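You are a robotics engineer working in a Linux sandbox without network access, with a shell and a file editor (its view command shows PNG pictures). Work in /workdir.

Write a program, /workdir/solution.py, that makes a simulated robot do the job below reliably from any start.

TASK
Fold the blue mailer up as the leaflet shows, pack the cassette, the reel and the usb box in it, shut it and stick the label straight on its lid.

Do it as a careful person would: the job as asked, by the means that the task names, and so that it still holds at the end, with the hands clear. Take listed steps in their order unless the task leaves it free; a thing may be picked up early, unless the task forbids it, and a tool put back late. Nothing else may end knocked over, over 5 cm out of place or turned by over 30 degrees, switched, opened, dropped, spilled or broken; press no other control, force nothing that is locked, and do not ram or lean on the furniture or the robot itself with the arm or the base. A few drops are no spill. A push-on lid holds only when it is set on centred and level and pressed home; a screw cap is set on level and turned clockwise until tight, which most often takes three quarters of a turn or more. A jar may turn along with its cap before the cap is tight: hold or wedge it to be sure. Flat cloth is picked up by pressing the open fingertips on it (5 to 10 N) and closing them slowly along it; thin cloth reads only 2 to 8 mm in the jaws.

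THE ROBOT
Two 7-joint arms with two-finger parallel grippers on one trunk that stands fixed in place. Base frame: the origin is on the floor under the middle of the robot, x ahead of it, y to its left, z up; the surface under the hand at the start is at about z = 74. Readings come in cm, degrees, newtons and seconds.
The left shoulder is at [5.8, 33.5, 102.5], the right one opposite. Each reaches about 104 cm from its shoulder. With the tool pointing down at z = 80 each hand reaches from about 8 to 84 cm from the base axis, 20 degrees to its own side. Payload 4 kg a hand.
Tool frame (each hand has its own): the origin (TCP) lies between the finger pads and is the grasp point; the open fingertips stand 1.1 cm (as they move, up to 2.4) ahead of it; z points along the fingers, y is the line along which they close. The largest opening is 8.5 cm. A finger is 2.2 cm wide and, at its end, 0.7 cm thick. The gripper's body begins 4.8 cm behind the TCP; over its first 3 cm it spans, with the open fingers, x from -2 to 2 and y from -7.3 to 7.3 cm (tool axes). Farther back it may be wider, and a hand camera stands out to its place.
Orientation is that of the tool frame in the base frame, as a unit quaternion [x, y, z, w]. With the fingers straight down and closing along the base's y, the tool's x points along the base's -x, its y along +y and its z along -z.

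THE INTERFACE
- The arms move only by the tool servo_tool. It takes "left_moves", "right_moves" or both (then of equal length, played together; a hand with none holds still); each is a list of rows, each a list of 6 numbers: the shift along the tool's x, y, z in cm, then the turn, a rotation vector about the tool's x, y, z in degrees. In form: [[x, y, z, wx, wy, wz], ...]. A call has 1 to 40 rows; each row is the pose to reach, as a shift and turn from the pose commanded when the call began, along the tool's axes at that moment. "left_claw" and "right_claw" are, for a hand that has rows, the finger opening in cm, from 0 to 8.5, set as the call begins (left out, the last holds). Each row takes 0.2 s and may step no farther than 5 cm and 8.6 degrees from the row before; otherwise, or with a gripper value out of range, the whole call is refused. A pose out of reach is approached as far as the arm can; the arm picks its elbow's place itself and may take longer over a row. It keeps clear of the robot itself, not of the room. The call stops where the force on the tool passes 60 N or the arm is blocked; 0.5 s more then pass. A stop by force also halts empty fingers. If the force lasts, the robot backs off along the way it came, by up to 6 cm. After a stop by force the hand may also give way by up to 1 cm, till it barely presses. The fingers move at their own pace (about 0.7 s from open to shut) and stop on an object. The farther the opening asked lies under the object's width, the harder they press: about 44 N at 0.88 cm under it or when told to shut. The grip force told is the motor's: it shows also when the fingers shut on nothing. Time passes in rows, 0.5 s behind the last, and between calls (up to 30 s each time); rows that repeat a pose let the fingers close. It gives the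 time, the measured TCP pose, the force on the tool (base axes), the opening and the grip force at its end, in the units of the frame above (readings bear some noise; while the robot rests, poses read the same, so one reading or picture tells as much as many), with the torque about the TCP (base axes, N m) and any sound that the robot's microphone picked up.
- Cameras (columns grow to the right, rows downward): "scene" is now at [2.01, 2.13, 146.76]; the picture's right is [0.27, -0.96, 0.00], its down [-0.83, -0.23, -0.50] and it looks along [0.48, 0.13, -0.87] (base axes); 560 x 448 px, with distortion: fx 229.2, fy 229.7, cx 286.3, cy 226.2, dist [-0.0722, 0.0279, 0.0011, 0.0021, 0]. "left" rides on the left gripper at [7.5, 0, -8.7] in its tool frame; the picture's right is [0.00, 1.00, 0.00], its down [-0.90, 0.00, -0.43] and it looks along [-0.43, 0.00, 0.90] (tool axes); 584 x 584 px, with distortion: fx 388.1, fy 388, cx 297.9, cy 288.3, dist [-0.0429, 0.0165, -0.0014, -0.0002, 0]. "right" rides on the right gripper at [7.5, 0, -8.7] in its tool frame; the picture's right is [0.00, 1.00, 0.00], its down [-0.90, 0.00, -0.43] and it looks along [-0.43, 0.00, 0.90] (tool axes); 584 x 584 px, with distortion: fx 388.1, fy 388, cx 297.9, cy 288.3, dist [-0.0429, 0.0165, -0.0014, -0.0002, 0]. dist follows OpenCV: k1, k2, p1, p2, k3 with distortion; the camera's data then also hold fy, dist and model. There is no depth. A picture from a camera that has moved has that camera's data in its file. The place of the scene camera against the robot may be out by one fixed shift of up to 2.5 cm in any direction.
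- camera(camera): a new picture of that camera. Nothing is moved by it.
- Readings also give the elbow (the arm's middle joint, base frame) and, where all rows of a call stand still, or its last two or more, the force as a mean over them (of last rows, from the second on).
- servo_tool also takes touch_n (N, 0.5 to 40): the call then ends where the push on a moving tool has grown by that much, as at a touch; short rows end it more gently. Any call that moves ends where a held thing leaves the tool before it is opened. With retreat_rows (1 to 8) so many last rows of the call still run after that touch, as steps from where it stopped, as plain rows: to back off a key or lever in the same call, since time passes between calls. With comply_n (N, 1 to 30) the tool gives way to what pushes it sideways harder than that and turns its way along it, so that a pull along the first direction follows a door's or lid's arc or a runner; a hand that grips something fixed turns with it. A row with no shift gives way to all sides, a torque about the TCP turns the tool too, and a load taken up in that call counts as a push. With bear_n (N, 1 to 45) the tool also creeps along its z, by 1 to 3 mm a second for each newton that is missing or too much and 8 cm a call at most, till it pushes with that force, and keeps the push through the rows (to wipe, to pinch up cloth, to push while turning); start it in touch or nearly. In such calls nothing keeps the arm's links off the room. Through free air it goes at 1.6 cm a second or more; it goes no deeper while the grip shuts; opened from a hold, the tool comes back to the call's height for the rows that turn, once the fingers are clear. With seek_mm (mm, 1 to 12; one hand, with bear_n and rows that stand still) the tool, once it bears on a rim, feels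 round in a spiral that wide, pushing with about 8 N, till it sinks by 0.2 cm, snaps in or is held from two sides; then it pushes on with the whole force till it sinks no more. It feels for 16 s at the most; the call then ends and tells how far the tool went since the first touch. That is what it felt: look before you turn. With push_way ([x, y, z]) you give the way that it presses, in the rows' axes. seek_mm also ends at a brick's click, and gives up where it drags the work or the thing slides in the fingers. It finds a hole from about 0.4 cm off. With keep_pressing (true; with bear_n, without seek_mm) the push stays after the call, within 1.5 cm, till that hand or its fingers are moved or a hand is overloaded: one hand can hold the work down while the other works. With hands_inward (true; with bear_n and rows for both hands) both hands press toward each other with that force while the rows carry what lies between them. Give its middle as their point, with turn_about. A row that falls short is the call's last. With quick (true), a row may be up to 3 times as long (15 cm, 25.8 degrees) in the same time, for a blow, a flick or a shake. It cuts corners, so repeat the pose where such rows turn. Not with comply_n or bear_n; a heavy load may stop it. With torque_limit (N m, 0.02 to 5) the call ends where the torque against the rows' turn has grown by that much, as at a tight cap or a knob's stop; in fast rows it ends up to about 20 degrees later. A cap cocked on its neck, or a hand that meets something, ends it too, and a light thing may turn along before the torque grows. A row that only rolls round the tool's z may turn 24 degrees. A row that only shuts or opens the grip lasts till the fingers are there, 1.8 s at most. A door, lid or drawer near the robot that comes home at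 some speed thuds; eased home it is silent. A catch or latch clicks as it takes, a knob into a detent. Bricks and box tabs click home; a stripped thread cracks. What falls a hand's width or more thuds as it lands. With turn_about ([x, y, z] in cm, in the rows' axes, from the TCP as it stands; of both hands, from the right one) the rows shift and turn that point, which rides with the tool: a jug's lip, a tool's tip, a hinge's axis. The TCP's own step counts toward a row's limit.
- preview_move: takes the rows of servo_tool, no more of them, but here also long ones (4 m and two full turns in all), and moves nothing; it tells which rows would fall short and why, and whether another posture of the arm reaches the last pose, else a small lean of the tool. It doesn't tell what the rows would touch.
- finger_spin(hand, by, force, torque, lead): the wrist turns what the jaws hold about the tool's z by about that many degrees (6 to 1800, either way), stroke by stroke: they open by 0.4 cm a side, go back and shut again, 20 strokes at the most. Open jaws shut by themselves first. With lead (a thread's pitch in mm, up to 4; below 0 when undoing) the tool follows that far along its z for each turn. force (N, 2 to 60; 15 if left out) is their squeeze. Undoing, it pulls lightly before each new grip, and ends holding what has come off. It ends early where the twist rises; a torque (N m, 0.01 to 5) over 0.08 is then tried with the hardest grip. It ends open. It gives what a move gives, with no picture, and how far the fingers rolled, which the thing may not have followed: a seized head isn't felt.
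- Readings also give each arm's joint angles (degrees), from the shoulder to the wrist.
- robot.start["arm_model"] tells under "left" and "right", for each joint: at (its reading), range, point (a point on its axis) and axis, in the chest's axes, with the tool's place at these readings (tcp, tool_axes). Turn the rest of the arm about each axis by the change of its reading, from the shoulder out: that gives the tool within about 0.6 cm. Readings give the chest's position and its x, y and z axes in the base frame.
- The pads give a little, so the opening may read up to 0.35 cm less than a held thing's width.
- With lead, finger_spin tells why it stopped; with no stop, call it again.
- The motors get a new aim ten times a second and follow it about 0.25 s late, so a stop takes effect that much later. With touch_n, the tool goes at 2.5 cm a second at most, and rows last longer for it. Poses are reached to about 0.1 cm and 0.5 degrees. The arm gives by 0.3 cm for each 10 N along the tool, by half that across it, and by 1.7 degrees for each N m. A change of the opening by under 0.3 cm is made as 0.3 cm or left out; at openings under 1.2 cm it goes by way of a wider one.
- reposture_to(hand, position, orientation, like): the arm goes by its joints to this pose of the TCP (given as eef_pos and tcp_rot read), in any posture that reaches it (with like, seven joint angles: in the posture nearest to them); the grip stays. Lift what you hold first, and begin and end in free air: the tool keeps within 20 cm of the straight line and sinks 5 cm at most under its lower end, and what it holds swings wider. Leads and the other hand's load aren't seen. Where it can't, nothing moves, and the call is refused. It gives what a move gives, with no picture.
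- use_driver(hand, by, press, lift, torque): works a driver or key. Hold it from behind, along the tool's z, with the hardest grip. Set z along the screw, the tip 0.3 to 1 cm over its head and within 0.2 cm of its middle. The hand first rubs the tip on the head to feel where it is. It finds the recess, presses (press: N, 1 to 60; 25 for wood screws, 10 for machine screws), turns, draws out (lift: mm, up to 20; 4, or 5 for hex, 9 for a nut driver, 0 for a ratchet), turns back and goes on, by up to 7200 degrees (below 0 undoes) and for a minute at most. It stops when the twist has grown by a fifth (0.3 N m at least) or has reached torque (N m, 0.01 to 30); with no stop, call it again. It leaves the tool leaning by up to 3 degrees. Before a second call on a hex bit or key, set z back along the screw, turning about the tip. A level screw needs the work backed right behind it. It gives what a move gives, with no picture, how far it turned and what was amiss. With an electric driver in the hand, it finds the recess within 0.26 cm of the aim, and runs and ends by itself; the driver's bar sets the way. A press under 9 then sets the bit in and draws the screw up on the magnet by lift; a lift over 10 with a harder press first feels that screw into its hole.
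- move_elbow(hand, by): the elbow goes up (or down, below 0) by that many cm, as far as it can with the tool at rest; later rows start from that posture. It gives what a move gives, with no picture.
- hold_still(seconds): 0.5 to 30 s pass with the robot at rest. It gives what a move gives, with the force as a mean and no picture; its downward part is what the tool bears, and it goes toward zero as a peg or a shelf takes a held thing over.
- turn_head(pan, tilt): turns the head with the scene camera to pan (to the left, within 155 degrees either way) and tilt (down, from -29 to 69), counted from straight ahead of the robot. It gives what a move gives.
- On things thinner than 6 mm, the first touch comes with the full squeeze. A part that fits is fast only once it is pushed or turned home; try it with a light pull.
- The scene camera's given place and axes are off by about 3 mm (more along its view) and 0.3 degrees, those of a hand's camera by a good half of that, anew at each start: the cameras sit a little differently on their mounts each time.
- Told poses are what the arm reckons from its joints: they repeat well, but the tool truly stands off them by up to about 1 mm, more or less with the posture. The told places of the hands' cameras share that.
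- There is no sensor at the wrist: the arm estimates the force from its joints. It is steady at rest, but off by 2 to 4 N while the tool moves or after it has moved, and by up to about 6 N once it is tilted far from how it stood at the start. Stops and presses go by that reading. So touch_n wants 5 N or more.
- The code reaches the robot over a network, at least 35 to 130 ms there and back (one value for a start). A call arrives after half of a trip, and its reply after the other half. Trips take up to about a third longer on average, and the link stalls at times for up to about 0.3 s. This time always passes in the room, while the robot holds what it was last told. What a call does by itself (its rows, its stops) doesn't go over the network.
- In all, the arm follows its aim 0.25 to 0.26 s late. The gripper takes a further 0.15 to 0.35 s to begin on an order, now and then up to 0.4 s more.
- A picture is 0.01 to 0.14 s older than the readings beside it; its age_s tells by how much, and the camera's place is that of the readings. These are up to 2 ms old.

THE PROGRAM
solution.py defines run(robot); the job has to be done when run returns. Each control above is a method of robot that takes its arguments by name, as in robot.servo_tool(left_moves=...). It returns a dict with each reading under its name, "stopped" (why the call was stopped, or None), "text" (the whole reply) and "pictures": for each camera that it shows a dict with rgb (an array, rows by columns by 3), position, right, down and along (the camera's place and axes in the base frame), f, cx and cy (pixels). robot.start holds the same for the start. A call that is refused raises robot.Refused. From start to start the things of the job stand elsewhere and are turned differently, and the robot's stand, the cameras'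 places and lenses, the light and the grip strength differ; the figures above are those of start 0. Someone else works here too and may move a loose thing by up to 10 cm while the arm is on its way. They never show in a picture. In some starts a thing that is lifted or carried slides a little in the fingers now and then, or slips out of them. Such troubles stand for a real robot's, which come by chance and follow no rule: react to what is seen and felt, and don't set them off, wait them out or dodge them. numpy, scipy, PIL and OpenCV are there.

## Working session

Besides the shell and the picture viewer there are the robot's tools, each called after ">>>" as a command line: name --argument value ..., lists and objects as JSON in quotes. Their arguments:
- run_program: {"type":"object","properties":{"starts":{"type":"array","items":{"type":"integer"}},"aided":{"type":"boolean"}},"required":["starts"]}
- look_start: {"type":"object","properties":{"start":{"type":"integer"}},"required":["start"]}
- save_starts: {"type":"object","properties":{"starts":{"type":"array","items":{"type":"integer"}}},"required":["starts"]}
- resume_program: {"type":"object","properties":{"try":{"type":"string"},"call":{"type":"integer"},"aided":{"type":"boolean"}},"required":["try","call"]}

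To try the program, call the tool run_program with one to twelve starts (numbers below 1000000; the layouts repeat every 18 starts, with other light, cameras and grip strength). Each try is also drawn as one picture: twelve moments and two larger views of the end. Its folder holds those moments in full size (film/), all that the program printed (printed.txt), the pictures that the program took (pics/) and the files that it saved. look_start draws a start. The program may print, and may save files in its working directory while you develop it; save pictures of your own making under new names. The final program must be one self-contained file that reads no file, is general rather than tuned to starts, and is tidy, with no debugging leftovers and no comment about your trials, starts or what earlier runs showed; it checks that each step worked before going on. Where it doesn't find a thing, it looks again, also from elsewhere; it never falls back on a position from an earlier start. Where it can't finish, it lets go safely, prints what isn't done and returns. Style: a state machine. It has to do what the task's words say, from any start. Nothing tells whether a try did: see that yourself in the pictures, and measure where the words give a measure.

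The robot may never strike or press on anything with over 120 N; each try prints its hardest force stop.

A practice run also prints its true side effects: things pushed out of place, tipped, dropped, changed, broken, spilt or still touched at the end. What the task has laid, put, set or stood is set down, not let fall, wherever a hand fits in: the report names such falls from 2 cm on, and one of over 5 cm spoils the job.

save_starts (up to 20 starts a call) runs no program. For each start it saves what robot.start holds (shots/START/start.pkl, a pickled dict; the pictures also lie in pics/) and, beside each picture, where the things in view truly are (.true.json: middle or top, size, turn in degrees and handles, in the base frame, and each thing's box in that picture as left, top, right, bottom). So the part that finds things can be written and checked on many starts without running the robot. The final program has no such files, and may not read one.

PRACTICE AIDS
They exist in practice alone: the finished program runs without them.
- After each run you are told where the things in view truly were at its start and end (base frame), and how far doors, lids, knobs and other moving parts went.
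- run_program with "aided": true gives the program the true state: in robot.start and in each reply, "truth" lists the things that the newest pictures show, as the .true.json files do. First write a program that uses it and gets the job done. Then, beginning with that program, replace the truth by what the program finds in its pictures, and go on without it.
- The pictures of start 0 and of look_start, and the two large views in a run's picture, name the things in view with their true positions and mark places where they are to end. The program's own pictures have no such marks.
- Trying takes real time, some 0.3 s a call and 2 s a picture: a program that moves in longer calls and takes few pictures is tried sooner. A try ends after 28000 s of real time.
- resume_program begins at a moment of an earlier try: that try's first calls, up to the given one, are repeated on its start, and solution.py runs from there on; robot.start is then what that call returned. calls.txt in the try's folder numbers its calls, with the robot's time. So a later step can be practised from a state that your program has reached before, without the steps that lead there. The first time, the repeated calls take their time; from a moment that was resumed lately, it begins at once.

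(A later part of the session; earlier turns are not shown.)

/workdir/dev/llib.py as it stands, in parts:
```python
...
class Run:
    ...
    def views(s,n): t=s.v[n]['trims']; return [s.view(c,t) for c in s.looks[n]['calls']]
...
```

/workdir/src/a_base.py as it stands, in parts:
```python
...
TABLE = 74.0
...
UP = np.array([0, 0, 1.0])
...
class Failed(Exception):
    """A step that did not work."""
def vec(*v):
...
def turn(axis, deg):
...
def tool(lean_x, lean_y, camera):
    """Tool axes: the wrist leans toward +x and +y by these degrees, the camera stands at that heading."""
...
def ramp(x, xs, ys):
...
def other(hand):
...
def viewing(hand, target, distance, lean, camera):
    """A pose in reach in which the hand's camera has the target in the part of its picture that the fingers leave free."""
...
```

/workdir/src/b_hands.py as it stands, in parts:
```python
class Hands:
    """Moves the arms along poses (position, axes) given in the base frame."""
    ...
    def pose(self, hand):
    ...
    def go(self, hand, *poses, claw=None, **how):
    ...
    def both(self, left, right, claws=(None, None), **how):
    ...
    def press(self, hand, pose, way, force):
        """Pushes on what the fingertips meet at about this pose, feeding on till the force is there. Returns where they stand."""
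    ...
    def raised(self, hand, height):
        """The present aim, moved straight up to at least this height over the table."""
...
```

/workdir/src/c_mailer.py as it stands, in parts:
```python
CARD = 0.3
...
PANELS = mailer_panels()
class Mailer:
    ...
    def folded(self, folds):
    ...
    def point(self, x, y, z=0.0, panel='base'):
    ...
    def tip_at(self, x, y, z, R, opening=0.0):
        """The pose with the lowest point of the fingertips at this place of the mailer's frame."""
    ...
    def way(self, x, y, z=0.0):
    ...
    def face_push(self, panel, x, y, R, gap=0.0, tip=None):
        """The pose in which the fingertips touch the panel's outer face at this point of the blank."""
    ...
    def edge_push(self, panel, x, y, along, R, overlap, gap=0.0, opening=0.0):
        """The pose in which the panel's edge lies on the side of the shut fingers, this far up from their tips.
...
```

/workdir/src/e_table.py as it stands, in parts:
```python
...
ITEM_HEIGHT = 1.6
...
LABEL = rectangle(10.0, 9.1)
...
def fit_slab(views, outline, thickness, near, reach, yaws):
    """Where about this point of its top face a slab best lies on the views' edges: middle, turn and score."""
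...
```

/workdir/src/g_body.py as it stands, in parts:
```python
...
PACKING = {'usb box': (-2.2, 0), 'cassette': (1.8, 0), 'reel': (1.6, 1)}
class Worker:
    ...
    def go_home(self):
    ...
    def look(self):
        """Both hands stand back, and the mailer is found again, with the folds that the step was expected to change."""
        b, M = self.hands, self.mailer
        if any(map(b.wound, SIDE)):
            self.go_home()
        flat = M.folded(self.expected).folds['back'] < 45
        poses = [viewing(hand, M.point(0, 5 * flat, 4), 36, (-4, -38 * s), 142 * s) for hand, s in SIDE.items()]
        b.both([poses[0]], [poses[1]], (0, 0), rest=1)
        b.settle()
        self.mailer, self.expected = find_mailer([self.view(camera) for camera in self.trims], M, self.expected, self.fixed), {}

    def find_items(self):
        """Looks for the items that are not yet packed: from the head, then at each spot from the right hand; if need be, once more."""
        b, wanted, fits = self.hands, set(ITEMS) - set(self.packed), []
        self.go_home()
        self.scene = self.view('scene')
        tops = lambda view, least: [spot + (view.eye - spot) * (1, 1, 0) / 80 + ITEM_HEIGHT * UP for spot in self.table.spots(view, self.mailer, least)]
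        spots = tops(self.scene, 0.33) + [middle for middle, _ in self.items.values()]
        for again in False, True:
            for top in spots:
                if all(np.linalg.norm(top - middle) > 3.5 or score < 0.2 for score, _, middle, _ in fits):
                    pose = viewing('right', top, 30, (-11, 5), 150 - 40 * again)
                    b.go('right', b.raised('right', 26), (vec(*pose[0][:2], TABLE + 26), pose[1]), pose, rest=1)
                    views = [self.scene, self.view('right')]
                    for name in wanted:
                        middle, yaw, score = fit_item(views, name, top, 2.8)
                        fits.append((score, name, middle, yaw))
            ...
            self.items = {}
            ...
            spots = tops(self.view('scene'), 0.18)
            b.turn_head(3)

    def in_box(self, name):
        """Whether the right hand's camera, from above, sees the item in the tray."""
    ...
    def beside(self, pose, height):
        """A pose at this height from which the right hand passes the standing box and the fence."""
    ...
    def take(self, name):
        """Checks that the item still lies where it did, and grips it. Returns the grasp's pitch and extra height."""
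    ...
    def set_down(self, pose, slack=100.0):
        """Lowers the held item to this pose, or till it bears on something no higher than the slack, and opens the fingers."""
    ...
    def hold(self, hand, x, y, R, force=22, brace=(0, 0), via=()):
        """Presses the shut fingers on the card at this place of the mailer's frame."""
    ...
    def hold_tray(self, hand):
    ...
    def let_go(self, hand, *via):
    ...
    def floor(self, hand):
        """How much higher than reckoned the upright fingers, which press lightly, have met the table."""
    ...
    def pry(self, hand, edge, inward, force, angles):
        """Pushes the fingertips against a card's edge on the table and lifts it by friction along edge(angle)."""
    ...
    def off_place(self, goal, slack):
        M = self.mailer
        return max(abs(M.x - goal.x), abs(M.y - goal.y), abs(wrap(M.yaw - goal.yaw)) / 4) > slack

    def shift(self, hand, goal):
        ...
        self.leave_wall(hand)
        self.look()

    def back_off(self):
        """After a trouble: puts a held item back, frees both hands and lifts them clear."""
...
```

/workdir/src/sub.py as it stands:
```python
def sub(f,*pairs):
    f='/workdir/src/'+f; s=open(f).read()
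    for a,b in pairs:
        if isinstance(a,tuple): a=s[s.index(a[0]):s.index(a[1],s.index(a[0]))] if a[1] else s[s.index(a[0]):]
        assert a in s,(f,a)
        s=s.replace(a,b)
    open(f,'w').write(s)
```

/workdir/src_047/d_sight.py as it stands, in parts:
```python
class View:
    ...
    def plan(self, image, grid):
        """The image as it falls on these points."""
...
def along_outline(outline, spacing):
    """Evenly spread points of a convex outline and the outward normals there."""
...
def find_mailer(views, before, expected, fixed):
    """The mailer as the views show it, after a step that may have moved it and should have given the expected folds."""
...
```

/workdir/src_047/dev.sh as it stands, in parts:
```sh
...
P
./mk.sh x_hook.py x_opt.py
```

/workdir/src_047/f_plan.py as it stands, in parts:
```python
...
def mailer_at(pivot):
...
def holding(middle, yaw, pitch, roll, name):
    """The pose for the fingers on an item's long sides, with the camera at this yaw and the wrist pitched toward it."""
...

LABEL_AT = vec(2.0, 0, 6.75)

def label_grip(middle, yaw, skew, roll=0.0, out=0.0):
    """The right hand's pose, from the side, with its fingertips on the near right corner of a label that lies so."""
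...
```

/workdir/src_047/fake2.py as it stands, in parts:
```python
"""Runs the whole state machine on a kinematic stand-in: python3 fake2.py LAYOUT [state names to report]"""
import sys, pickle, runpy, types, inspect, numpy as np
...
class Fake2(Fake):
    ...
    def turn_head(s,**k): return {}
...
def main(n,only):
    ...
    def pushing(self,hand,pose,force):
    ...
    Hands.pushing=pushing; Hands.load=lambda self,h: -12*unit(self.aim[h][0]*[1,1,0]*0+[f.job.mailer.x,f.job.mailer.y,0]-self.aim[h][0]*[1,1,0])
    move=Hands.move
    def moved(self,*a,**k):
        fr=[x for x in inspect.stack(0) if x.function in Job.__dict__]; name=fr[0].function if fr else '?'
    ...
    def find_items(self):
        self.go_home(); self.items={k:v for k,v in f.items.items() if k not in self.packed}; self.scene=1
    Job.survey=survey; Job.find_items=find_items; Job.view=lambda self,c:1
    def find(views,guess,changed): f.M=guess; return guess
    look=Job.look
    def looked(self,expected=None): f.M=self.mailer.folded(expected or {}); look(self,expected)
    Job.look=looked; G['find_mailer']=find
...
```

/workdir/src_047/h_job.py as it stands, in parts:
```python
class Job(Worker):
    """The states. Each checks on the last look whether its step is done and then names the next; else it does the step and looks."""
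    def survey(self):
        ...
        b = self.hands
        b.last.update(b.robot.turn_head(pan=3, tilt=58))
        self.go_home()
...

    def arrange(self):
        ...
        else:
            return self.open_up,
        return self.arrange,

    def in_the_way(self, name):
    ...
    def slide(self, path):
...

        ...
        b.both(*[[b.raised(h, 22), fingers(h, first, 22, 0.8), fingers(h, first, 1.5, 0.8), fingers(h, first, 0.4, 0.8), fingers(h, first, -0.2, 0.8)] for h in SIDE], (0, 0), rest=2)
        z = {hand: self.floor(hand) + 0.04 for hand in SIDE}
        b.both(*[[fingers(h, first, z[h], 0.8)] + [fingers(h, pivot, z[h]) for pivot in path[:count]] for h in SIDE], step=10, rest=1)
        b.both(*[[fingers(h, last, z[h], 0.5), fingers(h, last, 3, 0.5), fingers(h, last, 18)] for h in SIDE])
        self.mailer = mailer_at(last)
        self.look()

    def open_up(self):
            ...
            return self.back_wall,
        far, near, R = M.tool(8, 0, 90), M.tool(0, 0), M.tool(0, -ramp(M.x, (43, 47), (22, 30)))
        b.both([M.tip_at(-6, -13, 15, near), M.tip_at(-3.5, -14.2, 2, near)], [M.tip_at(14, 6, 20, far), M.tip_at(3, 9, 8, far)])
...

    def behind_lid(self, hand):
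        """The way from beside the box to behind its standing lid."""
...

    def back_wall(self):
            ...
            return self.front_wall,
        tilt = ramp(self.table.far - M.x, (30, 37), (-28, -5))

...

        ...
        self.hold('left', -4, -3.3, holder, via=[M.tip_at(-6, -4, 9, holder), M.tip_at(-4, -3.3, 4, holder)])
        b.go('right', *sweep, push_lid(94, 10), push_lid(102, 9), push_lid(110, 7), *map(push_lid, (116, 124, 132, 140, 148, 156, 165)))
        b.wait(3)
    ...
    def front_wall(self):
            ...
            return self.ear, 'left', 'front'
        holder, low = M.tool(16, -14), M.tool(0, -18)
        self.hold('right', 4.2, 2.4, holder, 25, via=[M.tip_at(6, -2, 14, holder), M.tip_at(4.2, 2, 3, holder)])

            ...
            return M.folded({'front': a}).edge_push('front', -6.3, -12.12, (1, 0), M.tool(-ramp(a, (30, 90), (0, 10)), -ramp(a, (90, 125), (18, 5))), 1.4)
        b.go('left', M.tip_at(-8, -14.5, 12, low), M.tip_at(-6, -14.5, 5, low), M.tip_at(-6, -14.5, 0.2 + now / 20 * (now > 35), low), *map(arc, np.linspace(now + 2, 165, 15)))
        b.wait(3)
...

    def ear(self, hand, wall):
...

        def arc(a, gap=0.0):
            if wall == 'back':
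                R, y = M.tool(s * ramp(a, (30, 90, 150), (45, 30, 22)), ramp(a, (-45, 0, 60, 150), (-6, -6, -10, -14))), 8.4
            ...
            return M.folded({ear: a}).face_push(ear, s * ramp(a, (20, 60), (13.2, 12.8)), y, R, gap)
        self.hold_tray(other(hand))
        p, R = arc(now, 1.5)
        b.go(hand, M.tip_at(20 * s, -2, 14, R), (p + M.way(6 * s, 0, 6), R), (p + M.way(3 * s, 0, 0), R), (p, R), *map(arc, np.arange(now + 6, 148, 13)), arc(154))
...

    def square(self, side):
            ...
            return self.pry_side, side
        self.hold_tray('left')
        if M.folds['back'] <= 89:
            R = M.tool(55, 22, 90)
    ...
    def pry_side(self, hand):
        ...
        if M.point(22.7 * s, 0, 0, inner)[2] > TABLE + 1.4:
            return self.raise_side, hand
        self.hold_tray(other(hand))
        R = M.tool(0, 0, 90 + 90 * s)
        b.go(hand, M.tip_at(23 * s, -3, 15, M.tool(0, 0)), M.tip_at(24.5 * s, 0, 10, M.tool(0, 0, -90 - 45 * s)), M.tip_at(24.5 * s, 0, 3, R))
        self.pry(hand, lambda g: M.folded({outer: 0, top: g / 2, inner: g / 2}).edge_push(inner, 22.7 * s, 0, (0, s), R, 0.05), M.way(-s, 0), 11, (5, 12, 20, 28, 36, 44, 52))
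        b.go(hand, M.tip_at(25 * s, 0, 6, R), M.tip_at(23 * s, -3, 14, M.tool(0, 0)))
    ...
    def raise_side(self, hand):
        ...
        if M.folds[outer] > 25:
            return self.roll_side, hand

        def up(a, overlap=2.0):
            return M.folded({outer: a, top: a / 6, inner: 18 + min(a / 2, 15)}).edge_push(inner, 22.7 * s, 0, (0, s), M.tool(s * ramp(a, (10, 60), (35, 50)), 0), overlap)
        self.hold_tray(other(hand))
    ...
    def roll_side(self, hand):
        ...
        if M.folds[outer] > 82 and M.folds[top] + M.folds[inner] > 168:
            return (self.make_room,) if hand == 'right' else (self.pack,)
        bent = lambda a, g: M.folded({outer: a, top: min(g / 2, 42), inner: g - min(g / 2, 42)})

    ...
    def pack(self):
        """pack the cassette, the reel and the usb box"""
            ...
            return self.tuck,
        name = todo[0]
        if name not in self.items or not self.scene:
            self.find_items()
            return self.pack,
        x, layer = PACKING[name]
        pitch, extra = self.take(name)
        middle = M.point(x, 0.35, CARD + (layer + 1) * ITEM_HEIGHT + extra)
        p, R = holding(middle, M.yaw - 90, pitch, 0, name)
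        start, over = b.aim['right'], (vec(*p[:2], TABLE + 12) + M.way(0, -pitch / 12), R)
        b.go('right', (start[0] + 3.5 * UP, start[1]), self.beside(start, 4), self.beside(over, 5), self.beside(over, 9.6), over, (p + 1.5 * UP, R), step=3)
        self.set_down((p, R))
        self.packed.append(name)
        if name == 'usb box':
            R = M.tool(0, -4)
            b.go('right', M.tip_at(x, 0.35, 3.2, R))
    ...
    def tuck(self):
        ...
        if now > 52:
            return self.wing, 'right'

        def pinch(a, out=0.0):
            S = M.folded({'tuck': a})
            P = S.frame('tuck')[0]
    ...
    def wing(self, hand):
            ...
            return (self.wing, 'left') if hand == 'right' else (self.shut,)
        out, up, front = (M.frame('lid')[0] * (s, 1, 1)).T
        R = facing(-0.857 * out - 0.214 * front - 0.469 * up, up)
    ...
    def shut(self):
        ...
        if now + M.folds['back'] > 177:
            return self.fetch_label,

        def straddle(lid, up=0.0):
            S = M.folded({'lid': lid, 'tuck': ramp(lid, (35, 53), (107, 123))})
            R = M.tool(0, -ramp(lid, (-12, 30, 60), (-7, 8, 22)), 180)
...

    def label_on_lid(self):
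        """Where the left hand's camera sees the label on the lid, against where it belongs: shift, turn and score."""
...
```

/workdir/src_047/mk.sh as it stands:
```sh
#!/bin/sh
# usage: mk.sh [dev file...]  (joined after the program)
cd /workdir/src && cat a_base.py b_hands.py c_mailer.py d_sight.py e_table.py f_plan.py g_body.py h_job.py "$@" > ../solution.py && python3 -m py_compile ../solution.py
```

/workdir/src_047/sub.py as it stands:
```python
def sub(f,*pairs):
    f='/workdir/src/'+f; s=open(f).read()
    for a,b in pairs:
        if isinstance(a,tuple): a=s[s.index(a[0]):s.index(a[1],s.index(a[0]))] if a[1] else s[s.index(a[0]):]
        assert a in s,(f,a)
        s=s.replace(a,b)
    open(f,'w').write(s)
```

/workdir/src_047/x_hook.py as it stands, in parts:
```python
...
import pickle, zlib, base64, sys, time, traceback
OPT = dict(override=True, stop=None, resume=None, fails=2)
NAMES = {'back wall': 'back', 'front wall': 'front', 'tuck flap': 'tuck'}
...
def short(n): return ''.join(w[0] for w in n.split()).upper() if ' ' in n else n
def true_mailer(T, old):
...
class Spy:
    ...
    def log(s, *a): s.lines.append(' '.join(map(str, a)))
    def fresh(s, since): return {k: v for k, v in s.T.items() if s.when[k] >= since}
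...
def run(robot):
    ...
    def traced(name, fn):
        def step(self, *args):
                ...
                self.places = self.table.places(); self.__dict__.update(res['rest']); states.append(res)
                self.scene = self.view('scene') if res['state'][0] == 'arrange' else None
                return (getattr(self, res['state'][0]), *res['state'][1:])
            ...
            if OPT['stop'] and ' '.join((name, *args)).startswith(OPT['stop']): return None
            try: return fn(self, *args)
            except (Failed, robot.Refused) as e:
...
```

```bash
cd /workdir/src; python3 - <<'P'
from sub import sub
import re
sub('g_body.py',("        self.mailer, self.expected = find_mailer([self.view(camera) for camera in self.trims], M, self.expected, self.fixed), {}\n",
"        self.mailer = find_mailer([self.view(camera) for camera in self.trims], M, self.expected, self.fixed).folded({'base': 0})\n        self.expected = {}\n"))
sub('f_plan.py',("LABEL_AT = vec(2.0, 0, 6.75)","LABEL_AT = vec(2.0, 0, 6.65)"))
sub('h_job.py',
("b.last.update(b.robot.turn_head(pan=3, tilt=58))","b.turn_head(3)"),
("self.floor(hand) + 0.04","self.floor(hand) - 0.12"),
("""        self.mailer = mailer_at(last)
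        self.look()""","""        self.mailer = mailer_at(last)
        self.look()"""),
("""        else:
            return self.open_up,
""","""        else:
            self.scene = None
            return self.open_up,
"""),
(("        far, near, R = M.tool(8","    def behind_lid"),'''        self.expected = {'front': 22, 'base': 11, 'back': 11}
        far, near, R = M.tool(8, 0, 90), M.tool(0, 0), M.tool(0, -ramp(M.x, (43, 47), (22, 30)))
        flat = M.folded({'front': 0, 'back': 0})
        b.both([M.tip_at(-6, -13, 15, near), M.tip_at(-2.6, -14.2, 5, near)], [M.tip_at(14, 6, 20, far), M.tip_at(-2.6, 9, 8, far)])
        self.hold('right', -2.6, 9, far, 28, (0, -5))
        if M.folds['back'] <= 6:
            edge = lambda a: flat.folded({'base': a}).edge_push('front', -2.6, -12.12, (1, 0), near, 0.05)
            self.pry('left', edge, M.way(0, 1), 12, (1, 2, 3.5, 5.5, 8, 11, 15, 20, 25, 30, 36, 42))
            b.go('left', M.tip_at(-2.6, -12, 12, near))
        arc = lambda a: flat.folded({'front': a}).edge_push('front', -3.5, -12.12, (1, 0), R, 2.0)
        b.go('left', M.tip_at(-3.5, -15, 9, near), M.tip_at(-3.5, -15, 4, R), M.tip_at(-3.5, -14, 0.2, R), arc(28), step=3)
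        self.let_go('right', M.tip_at(-2.6, 9, 4, far), M.tip_at(4, 1, 4, far))
        self.hold('right', 4, 0, far)
        b.go('left', *map(arc, (35, 42, 52)), rest=3)
        b.go('left', arc(38), M.tip_at(-3.5, -16, 3, R), M.tip_at(-6, -15, 10, R))
        self.let_go('right', M.tip_at(6, 0, 12, far))
        self.look()
        return self.open_up,

'''),
("""        tilt = ramp(self.table.far""","""        self.expected = {'base': 0, 'back': 92, 'lid': -20, 'left back ear': -43, 'right back ear': -43}
        tilt = ramp(self.table.far"""),
("*map(push_lid, (116, 124, 132, 140, 148, 156, 165)))","*map(push_lid, (116, 124, 130, 135, 140, 145, 150, 155, 160, 165)))"),
("""        holder, low = M.tool(16, -14)""","""        self.expected = {'front': 90, 'left front ear': -43, 'right front ear': -43}
        holder, low = M.tool(16, -14)"""),
("*map(arc, np.linspace(now + 2, 165, 15)))","*map(arc, [*np.linspace(now + 2, 130, 11), *range(135, 166, 5)]))"),
(("        def arc(a, gap=0.0):\n            if wall","        self.hold_tray(other(hand))\n        p, R = arc"),'''        self.expected = {ear: 88}

        def arc(a, gap=0.0):
            if wall == 'back':
                R = M.tool(s * ramp(a, (10, 60, 90, 150), (48, 38, 30, 22)), ramp(a, (0, 60, 150), (-13, -10, -14)), -90 - s * ramp(a, (0, 60), (45, 0)))
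                x, y = ramp(a, (10, 60), (13.4, 12.8)), ramp(a, (10, 60), (9, 8.4))
            else:
                R = M.tool(s * ramp(a, (0, 90), (8, 20)), ramp(a, (100, 150), (0, 6)))
                x, y = ramp(a, (20, 60), (13.2, 12.8)), -8.4
            return M.folded({ear: a}).face_push(ear, s * x, y, R, gap)
'''),
("""        self.hold_tray('left')
        if M.folds['back'] <= 89""","""        self.expected = {'back': 91, 'front': 90, 'lid': -10}
        self.hold_tray('left')
        if M.folds['back'] <= 89"""),
("""            return self.raise_side, hand
        self.hold_tray""","""            return self.raise_side, hand
        self.expected = {top: 4, inner: 16}
        self.hold_tray"""),
("11, (5, 12, 20, 28, 36, 44, 52))","11, (2, 5, 9, 14, 21, 28, 36, 44, 52))"),
("""            return self.roll_side, hand

        def up""","""            return self.roll_side, hand
        self.expected = {outer: 37, top: 4, inner: 18}

        def up"""),
("""            return (self.make_room,) if hand == 'right' else (self.pack,)
""","""            locked = {name: 90 for name in (outer, top, inner, f'{hand} back ear', f'{hand} front ear')}
            self.mailer = M.folded(locked)
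            self.fixed |= {*locked, *('front', 'back') * (hand == 'left')}
            return (self.make_room,) if hand == 'right' else (self.pack,)
        self.expected = {outer: 90, top: 90, inner: 90}
"""),
(("        name = todo[0]","        if name == 'usb box'"),'''        name = todo[0]
        if name not in self.items or not self.scene:
            self.find_items()
            self.packed += [name for name in todo if name not in self.items and self.in_box(name)]
            return self.pack,
        x, layer = PACKING[name]
        pitch, extra = self.take(name)
        middle = M.point(x, 0.35, CARD + (layer + 1) * ITEM_HEIGHT + extra)
        p, R = holding(middle, M.yaw - 90, pitch, 0, name)
        start, over = b.aim['right'], (vec(*p[:2], TABLE + 11) + M.way(0, -pitch / 12), R)
        b.go('right', (start[0] + 3.5 * UP, start[1]), self.beside(start, 4), self.beside(over, 5), self.beside(over, 9.6), over, step=3)
        self.set_down((p, R), 2.2)
        self.packed.append(name)
'''),
("""            return self.wing, 'right'

""","""            return self.wing, 'right'
        self.expected = {'tuck': 64}

"""),
("""        out, up, front = (""","""        self.expected = {wing: 101}
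        out, up, front = ("""),
("""            return self.fetch_label,

""","""            return self.fetch_label,
        self.expected = {'lid': 90, 'tuck': 88}

"""),
(("    def label_on_lid",None),'''    def label_on_lid(self, height):
        """How far the left hand's camera sees the label, this high over the lid, shifted and turned from where it belongs."""
        M, view = self.mailer, self.view('left')
        goal = M.point(*LABEL_AT) + height * UP
        middle, yaw, score = fit_slab([view], LABEL, 0, goal, 3, M.yaw + np.arange(-24, 25, 4))
        inside = middle + np.c_[along_outline(0.8 * LABEL, 1)[0] @ turn(UP, yaw)[:2, :2].T, np.zeros(30)]
        if score < 0.25 or view.plan(view.blue, inside).mean() > 0.25:
            raise Failed('the label is not seen on the lid')
        return middle - goal, yaw - M.yaw

    def over_label(self):
        return viewing('left', self.mailer.point(*LABEL_AT), 26, (-6, 10), -120)

    def lay_label(self):
        """lay the label straight on the lid"""
        b, M = self.hands, self.mailer
        middle, yaw = M.point(*LABEL_AT), M.yaw
        grip = lambda up, roll=0.0, out=0.0: label_grip(middle + (1 + up) * UP, yaw, self.skew, roll, out)
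        b.both([self.over_label()], [grip(9), grip(9, 20)], step=3, rest=3)
        for last in False, False, True:
            b.go('right', grip(6, 20), step=2)
            b.go('right', grip(1, 20), grip(0.4, 10), grip(0), step=0.6, rest=2)
            off, turned = self.label_on_lid(0.65)
            if last or (np.linalg.norm(off) < 0.35 and abs(turned) < 2):
                break
            b.go('right', grip(1, 20), grip(6, 20), step=1)
            middle, yaw = middle - off, yaw - turned
        R = M.tool(-20, 5, 0)
        on = M.tip_at(1, 0.5, LABEL_AT[2], R)
        b.go('left', (on[0] + 8 * UP, R), (on[0] + 2 * UP, R))
        b.press('left', on, -UP, 10)
        b.go('right', grip(0.4), claw=1.2, rest=5)
        b.go('right', grip(0.4, 0, 5), step=0.7)
        b.go('right', grip(10, 0, 8))
        self.let_go('left', (on[0] + 10 * UP, R))
        self.look()
        return self.rub_label,

    def rub_label(self):
        """rub the label down"""
        b, M = self.hands, self.mailer
        left, right, (x, _, z) = M.tool(-35, 0), M.tool(35, 0), LABEL_AT
        on = M.tip_at(-6.5, 0, z, left)
        b.go('left', (on[0] + 8 * UP, left), (on[0] + UP, left))
        z += (b.press('left', on, -UP, 16) - on[0])[2]
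        for y in 0, 1.8, -1.8, 3.5, -3.5:
            start, end = (M.tip_at(x + dx, y, z, right) for dx in (-4.3, 4.6))
            b.go('right', (start[0] + 2 * UP, right))
            b.go('right', start, *[b.pushing('right', pose, -8 * UP) for pose in (start, start, end, end)], step=1.2)
            b.go('right', (end[0] + 2 * UP, right))
        b.go('right', b.raised('right', 16))
        self.let_go('left', (on[0] + 10 * UP, left))
        self.expected = {'lid': 90}
        self.look()
        return self.finish,

    def finish(self):
        """check the lid and the label, and stand clear"""
        M = self.mailer
        if M.folds['lid'] + M.folds['back'] < 175:
            return self.rub_label,
        self.hands.go('left', self.over_label(), rest=1)
        off, turned = self.label_on_lid(0)
        self.go_home()
        if np.linalg.norm(off) > 1 or abs(turned) > 5:
            print('Not done: the label does not lie straight in its place on the lid.')
        return None

    def recover(self, state):
        """get the hands clear and find the mailer again"""
        self.back_off()
        self.go_home()
        if self.mailer:
            self.look()
        return state


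def run(robot):
    job = Job(robot)
    state, visits = (job.survey,), Counter()
    while state:
        step, *args = state
        visits[state] += 1
        if visits[state] > (16 if step in (job.arrange, job.pack) else 7):
            print(f'Not done: could not {step.__doc__}; the steps after it were left out.')
            return
        try:
            state = step(*args)
        except (Failed, robot.Refused) as trouble:
            print(f'Trying to {step.__doc__}: {trouble}')
            if step != job.recover:
                state = job.recover, state
'''))
s=open('h_job.py').read(); s=re.sub(r'self\.look\(\{.*\}\)','self.look()',s); open('h_job.py','w').write(s)
# hook
sub('x_hook.py',("OPT = dict(override=True","OPT = dict(override=False"),
(("    def find(views","    def find_items"),'''    def find(views, before, changed, fixed):
        t0 = time.process_time(); err = None
        try: M = find0(views, before, changed, fixed)
        except Failed as e: M, err = before.folded(changed), e
        T = spy.fresh(views[0].call); pack = lambda m: (m.x, m.y, m.yaw, dict(m.folds))
        rec = dict(kind='look', calls=[v.call for v in views], guess=pack(before), changed=dict(changed), fixed=set(fixed), found=pack(M), T=T, state=states[-1]['state'] if states else None); looks.append(rec)
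        line = f'LOOK {views[0].call} {M.x:.1f},{M.y:.1f},{M.yaw:.1f} ' + ' '.join(f'{short(n)}={a:.0f}' for n, a in M.folds.items() if abs(a) > 0.6 and n not in fixed) + f' cpu{time.process_time() - t0:.1f} {err or ""}'
        if 'blue mailer' in T:
            W = true_mailer(T, M); rec['true'] = pack(W)
            bad = {n: W.folds[n] - M.folds[n] for n in PANELS if abs(W.folds[n] - M.folds[n]) > 2.5 and n not in fixed}
            line += f' || off {W.x - M.x:.2f},{W.y - M.y:.2f},{W.yaw - M.yaw:.1f} ' + ' '.join(f'{short(n)}{d:+.0f}' for n, d in bad.items())
            if err or max(abs(W.x - M.x), abs(W.y - M.y), abs(W.yaw - M.yaw) / 4) > 0.4 or any(abs(d) > 10 for d in bad.values()):
                line += ' BAD'
                if OPT['override']: M, err = W, None
        spy.log(line)
        if err: raise err
        return M
'''),
("            M = self.mailer\n            states.append","            M = self.mailer; raw = args; args = tuple(a for a in args if isinstance(a, str))\n            states.append"),
("return fn(self, *args)","return fn(self, *raw)"),
("self.scene = self.view('scene') if res['state'][0] == 'arrange' else None","self.scene = self.view('scene') if res['state'][0] in ('arrange', 'pack') else None"))
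sub('fake2.py',("def find(views,guess,changed): f.M=guess; return guess","def find(views,guess,changed,fixed): f.M=guess.folded({**changed,'base':0}); return f.M"),
("def looked(self,expected=None): f.M=self.mailer.folded(expected or {}); look(self,expected)","def looked(self): f.M=self.mailer.folded({**self.expected,'base':0}); look(self)"),
("self.scene=1\n","self.scene=1\n    Job.label_on_lid=lambda self,h:(np.zeros(3),0)\n"))
P
./mk.sh; grep -n "expected\|self.look(" h_job.py | cut -c1-120; cd /tmp; time python3 /workdir/src/fake2.py 6 ear open_up back_wall 2>&1 | cut -c1-200 | head -70
```

```text
89:        self.look()
96:        self.expected = {'front': 22, 'base': 11, 'back': 11}
112:        self.look()
126:        self.expected = {'base': 0, 'back': 92, 'lid': -20, 'left back ear': -43, 'right back ear': -43}
152:        self.look()
161:        self.expected = {'front': 90, 'left front ear': -43, 'right front ear': -43}
173:        self.look()
184:        self.expected = {ear: 88}
200:        self.look()
208:        self.expected = {'back': 91, 'front': 90, 'lid': -10}
222:        self.look()
231:        self.expected = {top: 4, inner: 16}
238:        self.look()
247:        self.expected = {outer: 37, top: 4, inner: 18}
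256:        self.look()
268:        self.expected = {outer: 90, top: 90, inner: 90}
307:        self.look()
342:        self.look()
351:        self.expected = {'tuck': 64}
367:        self.look()
377:        self.expected = {wing: 101}
400:        self.look()
409:        self.expected = {'lid': 90, 'tuck': 88}
442:        self.look()
505:        self.look()
522:        self.expected = {'lid': 90}
523:        self.look()
543:            self.look()
LAYOUT 6
122 back_wall:1264: l:lid/box -0.1[-3.5,-2.8,0.1], l:lid/link- 0.2, l:tuck/body -0.1[-3.5,-2.8,0.1], l:tuck/box -0.1[-3.5,-2.8,0.1], r:right wing/link+ 0.3, r:tuck/link- 0.3
126 back_wall:1266: l:lid/link+ -0.1[-3.5,-2.8,0.1], l:lid/link- -0.1[-3.5,-2.8,0.1]
141 back_wall:1269: l:lid/box -0.1[-3.5,-2.8,0.1], l:lid/link- 0.2, l:tuck/box -0.1[-3.5,-2.8,0.1], r:lid/link- 0.3, r:right wing/link+ 0.3, r:right wing/link- -0.1[6.4,8.7,8.5]
182 ear:1315: h:link-/cam 0.4, l:left front ear/link- 0.2[-6.3,-2.8,2.5]
204 ear:1315: l:left front ear/link+ 0.0[-7.2,1.6,2.3], l:left front ear/link- 0.1[-7.9,1.1,2.2]
212 ear:1317: l:left front ear/link+ 0.1[-7.5,1.3,2.3], l:left front ear/link- 0.2
226 ear:1315: h:cam/link+ 0.4, r:right front ear/link+ 0.2[6.3,-2.8,2.5]
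248 ear:1315: r:right front ear/link+ 0.1[7.9,1.1,2.2], r:right front ear/link- 0.0[7.2,1.6,2.3]
255 ear:1317: r:right front ear/link+ 0.2, r:right front ear/link- 0.1[7.5,1.3,2.3]
time 690
real	0m22.888s
user	0m23.072s
sys	0m0.122s
```

```bash
cd /workdir/src; python3 - <<'P'
from sub import sub
sub('h_job.py',("middle + np.c_[along_outline(0.8 * LABEL, 1)[0] @ turn(UP, yaw)[:2, :2].T, np.zeros(30)]","middle + along_outline(0.8 * LABEL, 1)[0] @ turn(UP, yaw)[:, :2].T"))
P
./mk.sh; cd /tmp; export OMP_NUM_THREADS=1; (ENV=1 python3 /workdir/src/fake2.py 0,2,4,8,10,11 > /tmp/fa.txt 2>&1 &  ENV=1 python3 /workdir/src/fake2.py 1,3,5,6,7,9 > /tmp/fb.txt 2>&1; wait); cat /tmp/fa.txt /tmp/fb.txt | cut -c1-150 | head -90
```

```text
LAYOUT 0
115 back_wall:1258: r:FENCE/cam 0.3
125 back_wall:1264: r:FENCE/cam 0.4
Trying to pack the cassette, the reel and the usb box: the usb box lies out of the fingers' reach
Trying to pack the cassette, the reel and the usb box: the usb box lies out of the fingers' reach
Trying to pack the cassette, the reel and the usb box: the usb box lies out of the fingers' reach
Trying to pack the cassette, the reel and the usb box: the usb box lies out of the fingers' reach
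Trying to pack the cassette, the reel and the usb box: the usb box lies out of the fingers' reach
Trying to pack the cassette, the reel and the usb box: the usb box lies out of the fingers' reach
Trying to pack the cassette, the reel and the usb box: the usb box lies out of the fingers' reach
Trying to pack the cassette, the reel and the usb box: the usb box lies out of the fingers' reach
Not done: could not get the hands clear and find the mailer again; the steps after it were left out.
time 461
LAYOUT 2
120 back_wall:1258: r:FENCE/cam -0.2[12.3,24.5,0.9]
Trying to pack the cassette, the reel and the usb box: the reel lies out of the fingers' reach
Trying to pack the cassette, the reel and the usb box: the reel lies out of the fingers' reach
Trying to pack the cassette, the reel and the usb box: the reel lies out of the fingers' reach
Trying to pack the cassette, the reel and the usb box: the reel lies out of the fingers' reach
Trying to pack the cassette, the reel and the usb box: the reel lies out of the fingers' reach
Trying to pack the cassette, the reel and the usb box: the reel lies out of the fingers' reach
Trying to pack the cassette, the reel and the usb box: the reel lies out of the fingers' reach
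Trying to pack the cassette, the reel and the usb box: the reel lies out of the fingers' reach
Not done: could not get the hands clear and find the mailer again; the steps after it were left out.
time 519
LAYOUT 4
113 back_wall:1258: r:FENCE/cam -0.2[12.3,24.5,0.9]
317 roll_side:1409: r:joint/4 0.4
321 roll_side:1418: r:near/ 0.4
326 roll_side:1421: r:near/ 0.4
327 roll_side:1424: r:joint/4 0.3
330 roll_side:1425: r:joint/4 0.3, r:near/ 0.4
566 wing:1508: l:LEAFLET/body -0.7[-16.7,13.2,11.3]
637 fetch_label:1581: r:FEEDER/tip- 0.0[-41.6,-8.6,7.9]
681 rub_label:1636: r:lid/link- 0.3
684 rub_label:1637: l:left inner/link+ 0.3, l:left outer/link+ 0.0[-6.9,-0.9,3.1], l:left top/link+ -0.0[-6.9,-0.9,3.1], r:lid/link- -0.1[-2.9,0.0,4.1
686 rub_label:1636: r:lid/link- 0.2
689 rub_label:1637: l:left inner/link+ 0.3, l:left outer/link+ 0.0[-6.9,-0.9,3.1], l:left top/link+ -0.0[-6.9,-0.9,3.1], r:lid/link- -0.1[-1.7,1.7,2.7
691 rub_label:1636: r:lid/link- 0.3
694 rub_label:1637: l:left inner/link+ 0.3, l:left outer/link+ 0.0[-6.9,-0.9,3.1], l:left top/link+ -0.0[-6.9,-0.9,3.1], r:lid/link- -0.1[-2.9,-1.8,3.
696 rub_label:1636: r:lid/link- 0.2[-2.9,3.5,5.1]
700 rub_label:1637: l:left inner/link+ 0.3, l:left outer/link+ 0.0[-6.9,-0.9,3.1], l:left top/link+ -0.0[-6.9,-0.9,3.1], r:back/link- -0.1[-1.7,3.4,2.
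702 rub_label:1636: r:lid/link- 0.4
705 rub_label:1637: l:left inner/link+ 0.3, l:left outer/link+ 0.0[-6.9,-0.9,3.1], l:left top/link+ -0.0[-6.9,-0.9,3.1], r:front/link- -0.1[-1.7,-3.6,
time 715
LAYOUT 8
Trying to clear the items away and turn the blank square to the robot: there is no free place for the reel
Trying to clear the items away and turn the blank square to the robot: there is no free place for the reel
Trying to clear the items away and turn the blank square to the robot: there is no free place for the reel
Trying to clear the items away and turn the blank square to the robot: there is no free place for the reel
Trying to clear the items away and turn the blank square to the robot: there is no free place for the reel
Trying to clear the items away and turn the blank square to the robot: there is no free place for the reel
Trying to clear the items away and turn the blank square to the robot: there is no free place for the reel
Trying to clear the items away and turn the blank square to the robot: there is no free place for the reel
Not done: could not get the hands clear and find the mailer again; the steps after it were left out.
time 87
LAYOUT 10
10 park>take:1184: r:far/ 0.4
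182 back_wall:1269: r:far/ 0.4
245 ear:1315: l:LEAFLET/box -0.1[-15.9,11.0,6.7]
462 pack>take:1448: r:far/ 0.4
634 shut:1549: l:far/ 0.4
657 shut:1560: l:far/ 0.4
672 fetch_label:1581: r:FEEDER/tip- 0.1[-38.6,-7.4,7.9]
715 rub_label:1636: r:lid/link- -0.1[-2.9,0.0,4.6]
718 rub_label:1637: l:left front ear/link+ 0.2, l:left inner/link- 0.3, l:left outer/link+ -0.0[-7.0,-1.0,2.6], l:left top/link+ 0.1[-7.0,-1.0,2.6], l
720 rub_label:1636: r:lid/link- -0.1[-2.9,1.8,4.6]
723 rub_label:1637: l:left front ear/link+ 0.2, l:left inner/link- 0.3, l:left outer/link+ -0.0[-7.0,-1.0,2.6], l:left top/link+ 0.1[-7.0,-1.0,2.6], l
725 rub_label:1636: r:lid/link- -0.1[-2.9,-1.8,4.6]
729 rub_label:1637: l:left front ear/link+ 0.2, l:left inner/link- 0.3, l:left outer/link+ -0.0[-7.0,-1.0,2.6], l:left top/link+ 0.1[-7.0,-1.0,2.6], l
731 rub_label:1636: r:back/link- 0.4, r:lid/link- -0.1[-2.9,3.5,4.6]
734 rub_label:1637: l:left front ear/link+ 0.2, l:left inner/link- 0.3, l:left outer/link+ -0.0[-7.0,-1.0,2.6], l:left top/link+ 0.1[-7.0,-1.0,2.6], l
736 rub_label:1636: r:lid/link- -0.1[-2.9,-3.5,4.6]
739 rub_label:1637: l:left front ear/link+ 0.2, l:left inner/link- 0.3, l:left outer/link+ -0.0[-7.0,-1.0,2.6], l:left top/link+ 0.1[-7.0,-1.0,2.6], l
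time 749
LAYOUT 11
11 slide:1203: l:far/ 0.4
17 slide:1206: l:far/ 0.4
162 back_wall:1269: r:far/ 0.4, r:joint/6 0.3
603 shut:1549: l:far/ 0.4
627 shut:1560: l:far/ 0.4
642 fetch_label:1581: r:FEEDER/tip- 0.2[-41.2,-4.0,7.9]
685 rub_label:1636: r:lid/link- 0.2[-2.9,-0.0,5.0]
688 rub_label:1637: l:left inner/link+ 0.3, l:left outer/link+ 0.0[-6.9,-1.0,3.0], l:left top/link+ -0.1[-6.9,-1.0,3.0], r:lid/link- -0.1[-2.9,-0.0,3.
690 rub_label:1636: r:lid/link- 0.1[-2.9,1.8,5.0]
694 rub_label:1637: l:left inner/link+ 0.3, l:left outer/link+ 0.0[-6.9,-1.0,3.0], l:left top/link+ -0.1[-6.9,-1.0,3.0], r:lid/link+ -0.1[-2.9,1.8,3.0
696 rub_label:1636: r:lid/link- 0.2
699 rub_label:1637: l:left inner/link+ 0.3, l:left outer/link+ 0.0[-6.9,-1.0,3.0], l:left top/link+ -0.1[-6.9,-1.0,3.0], r:lid/link- -0.1[-1.7,-1.9,2.
701 rub_label:1636: r:back/link- 0.4, r:lid/link- 0.0[-2.9,3.5,5.0]
704 rub_label:1637: l:left inner/link+ 0.3, l:left outer/link+ 0.0[-6.9,-1.0,3.0], l:left top/link+ -0.1[-6.9,-1.0,3.0], r:back/link- -0.1[-2.9,3.5,3.
```

```bash
cd /workdir/src; python3 - <<'P'
from sub import sub
sub('fake2.py',("self.go_home(); self.items={k:v","f.items.update(self.items); self.go_home(); self.items={k:v"),
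("    move=Hands.move\n","    def press(self,hand,pose,way,force): self.go(hand,self.pushing(hand,pose,force*way)); return pose[0]\n    Hands.press=press\n    move=Hands.move\n"))
P
cat ../dev/plan1.py
```

```text
import runpy,pickle,sys,numpy as np,cv2,time
G=runpy.run_path('/workdir/solution.py')['Job'].survey.__globals__; globals().update({k:v for k,v in G.items() if not k.startswith('__')})
LL=pickle.load(open('/workdir/dev/layouts.pkl','rb')); ims=[]
px=lambda P:np.round((np.asarray(P)[...,1::-1]-(-68,12))*4).astype(np.int32)
for n in map(int,sys.argv[1].split(',')):
    L=LL[n]; T=L['T']; j=Job.__new__(Job); t=Table.__new__(Table); t.__dict__.update(L['table']); j.table=t; j.places=t.places(); j.mailer=M0=Mailer(*L['M']); j.packed=[]; j.scene=1
    j.items={k:(np.array([*T[k]['centre'][:2],T[k]['centre'][2]+.8]),T[k]['yaw']) for k in ITEMS}; first=dict(j.items); msg=[]; t0=time.time(); paths=[]
    class B:
        aim={'right':(vec(0,0,0),np.eye(3))}
        def go(s,*a,**k): pass
    j.hands=B(); j.go_home=lambda:0; j.view=lambda c:1; j.set_down=lambda p:0
    def take(name):
        g=best_grasp(name,*j.items[name],j.solids(name)); msg.append(name[:3]+str(np.round(g).astype(int).tolist() if g else g).replace(' ','')); j.items.pop(name); return (g or (0,4))[1],0
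    def slide(path):
        c,_=stroke(path); j.mailer=mailer_at(path[c-1]); msg.append(f'slide{c}'); paths.append(path[:c])
    j.take=take; j.slide=slide
    try:
        for k in range(12):
            if j.arrange()[0]!=j.arrange: break
    except Failed as e: msg.append('FAILED '+str(e))
    j.mailer=j.places[1].folded({'back':90}); keep=dict(j.items)
    for name in PACKING:
        if name in j.items:
            g=best_grasp(name,*j.items[name],j.solids(name)); msg.append('P'+(f'{g[0]:.0f},{g[1]},{g[2]}' if g else 'NONE')); j.items.pop(name)
    print(n,' '.join(msg),f'{time.time()-t0:.0f}s')
    im=np.full((*GRID.shape[:2],3),40,np.uint8); im[t.inside]=(190,190,190); im[t.large]=(0,0,160)
    w=(work_gaps(j.places,GRID.reshape(-1,3))<0.2).reshape(GRID.shape[:2]); im[w&t.inside]=(150,200,150)
    im=cv2.resize(im,None,fx=2,fy=2,interpolation=0)
    for M,col in((M0,(120,120,120)),(j.places[0],(255,0,0))):
        for _,(o,at,ax,poly) in PANELS.items(): cv2.polylines(im,[px(np.c_[poly,0*poly[:,0]]@M.frame()[0].T+M.frame()[1])],True,col)
    cv2.polylines(im,[px(np.c_[rectangle(18.6,11.3),np.zeros(4)]@j.places[1].frame()[0].T+j.places[1].frame()[1])],True,(255,0,255),2)
    for k in first: cv2.polylines(im,[px(rim_of(k,*first[k]))],True,(0,120,255))
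    for k in keep: cv2.polylines(im,[px(rim_of(k,*keep[k]))],True,(0,0,0),2)
    im=np.ascontiguousarray(im[::-1,::-1][30:330,100:470]); cv2.putText(im,str(n),(5,20),0,0.7,(255,255,255),2); ims.append(im)
while len(ims)%4: ims.append(ims[0]*0)
cv2.imwrite('/workdir/pics/s.png',np.vstack([np.hstack(ims[i:i+4]) for i in range(0,len(ims),4)]))
```

```bash
cd /workdir; python3 dev/plan1.py 0,1,2,3,4,5,6,7,8,9,10,11
```

```text
0 usb[44,4,0] ree[150,4,0] slide15 cas[91,4,7] P90,4,0 P180,4,0 P150,4,0 1s
1 slide13 slide35 usb[68,4,0] ree[150,4,0] P0,4,0 P-10,4,0 P150,4,0 1s
2 cas[52,4,0] ree[150,4,0] slide41 usb[198,4,-7] P90,4,0 P0,4,0 P150,4,0 1s
3 usb[52,4,0] slide18 cas[150,4,0] ree[150,4,0] P180,4,0 P180,4,0 P150,4,0 1s
4 ree[150,4,0] slide20 slide33 usb[171,4,0] P90,4,0 P-53,4,0 P90,4,0 2s
5 cas[32,4,0] slide18 ree[150,4,0] P164,4,0 P0,4,0 P90,4,0 1s
6 slide6 usb[152,4,0] cas[110,4,7] ree[150,4,0] P90,4,0 P180,4,0 P150,4,0 0s
7 slide15 slide35 usb[167,11,0] cas[18,4,0] P180,11,0 P90,4,0 P150,4,0 1s
8 usb[138,4,0] cas[143,4,0] FAILED there is no free place for the reel P90,4,0 P180,4,0 PNONE 1s
9 ree[150,4,0] slide10 cas[83,4,0] P121,4,0 P90,4,0 P120,4,0 1s
10 usb[36,4,0] slide14 slide33 slide34 slide4 cas[160,4,0] P180,4,0 P90,4,0 P150,4,0 2s
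11 slide18 slide37 usb[66,4,0] cas[158,4,0] ree[150,4,0] P90,4,0 P0,4,0 P150,4,0 1s
```

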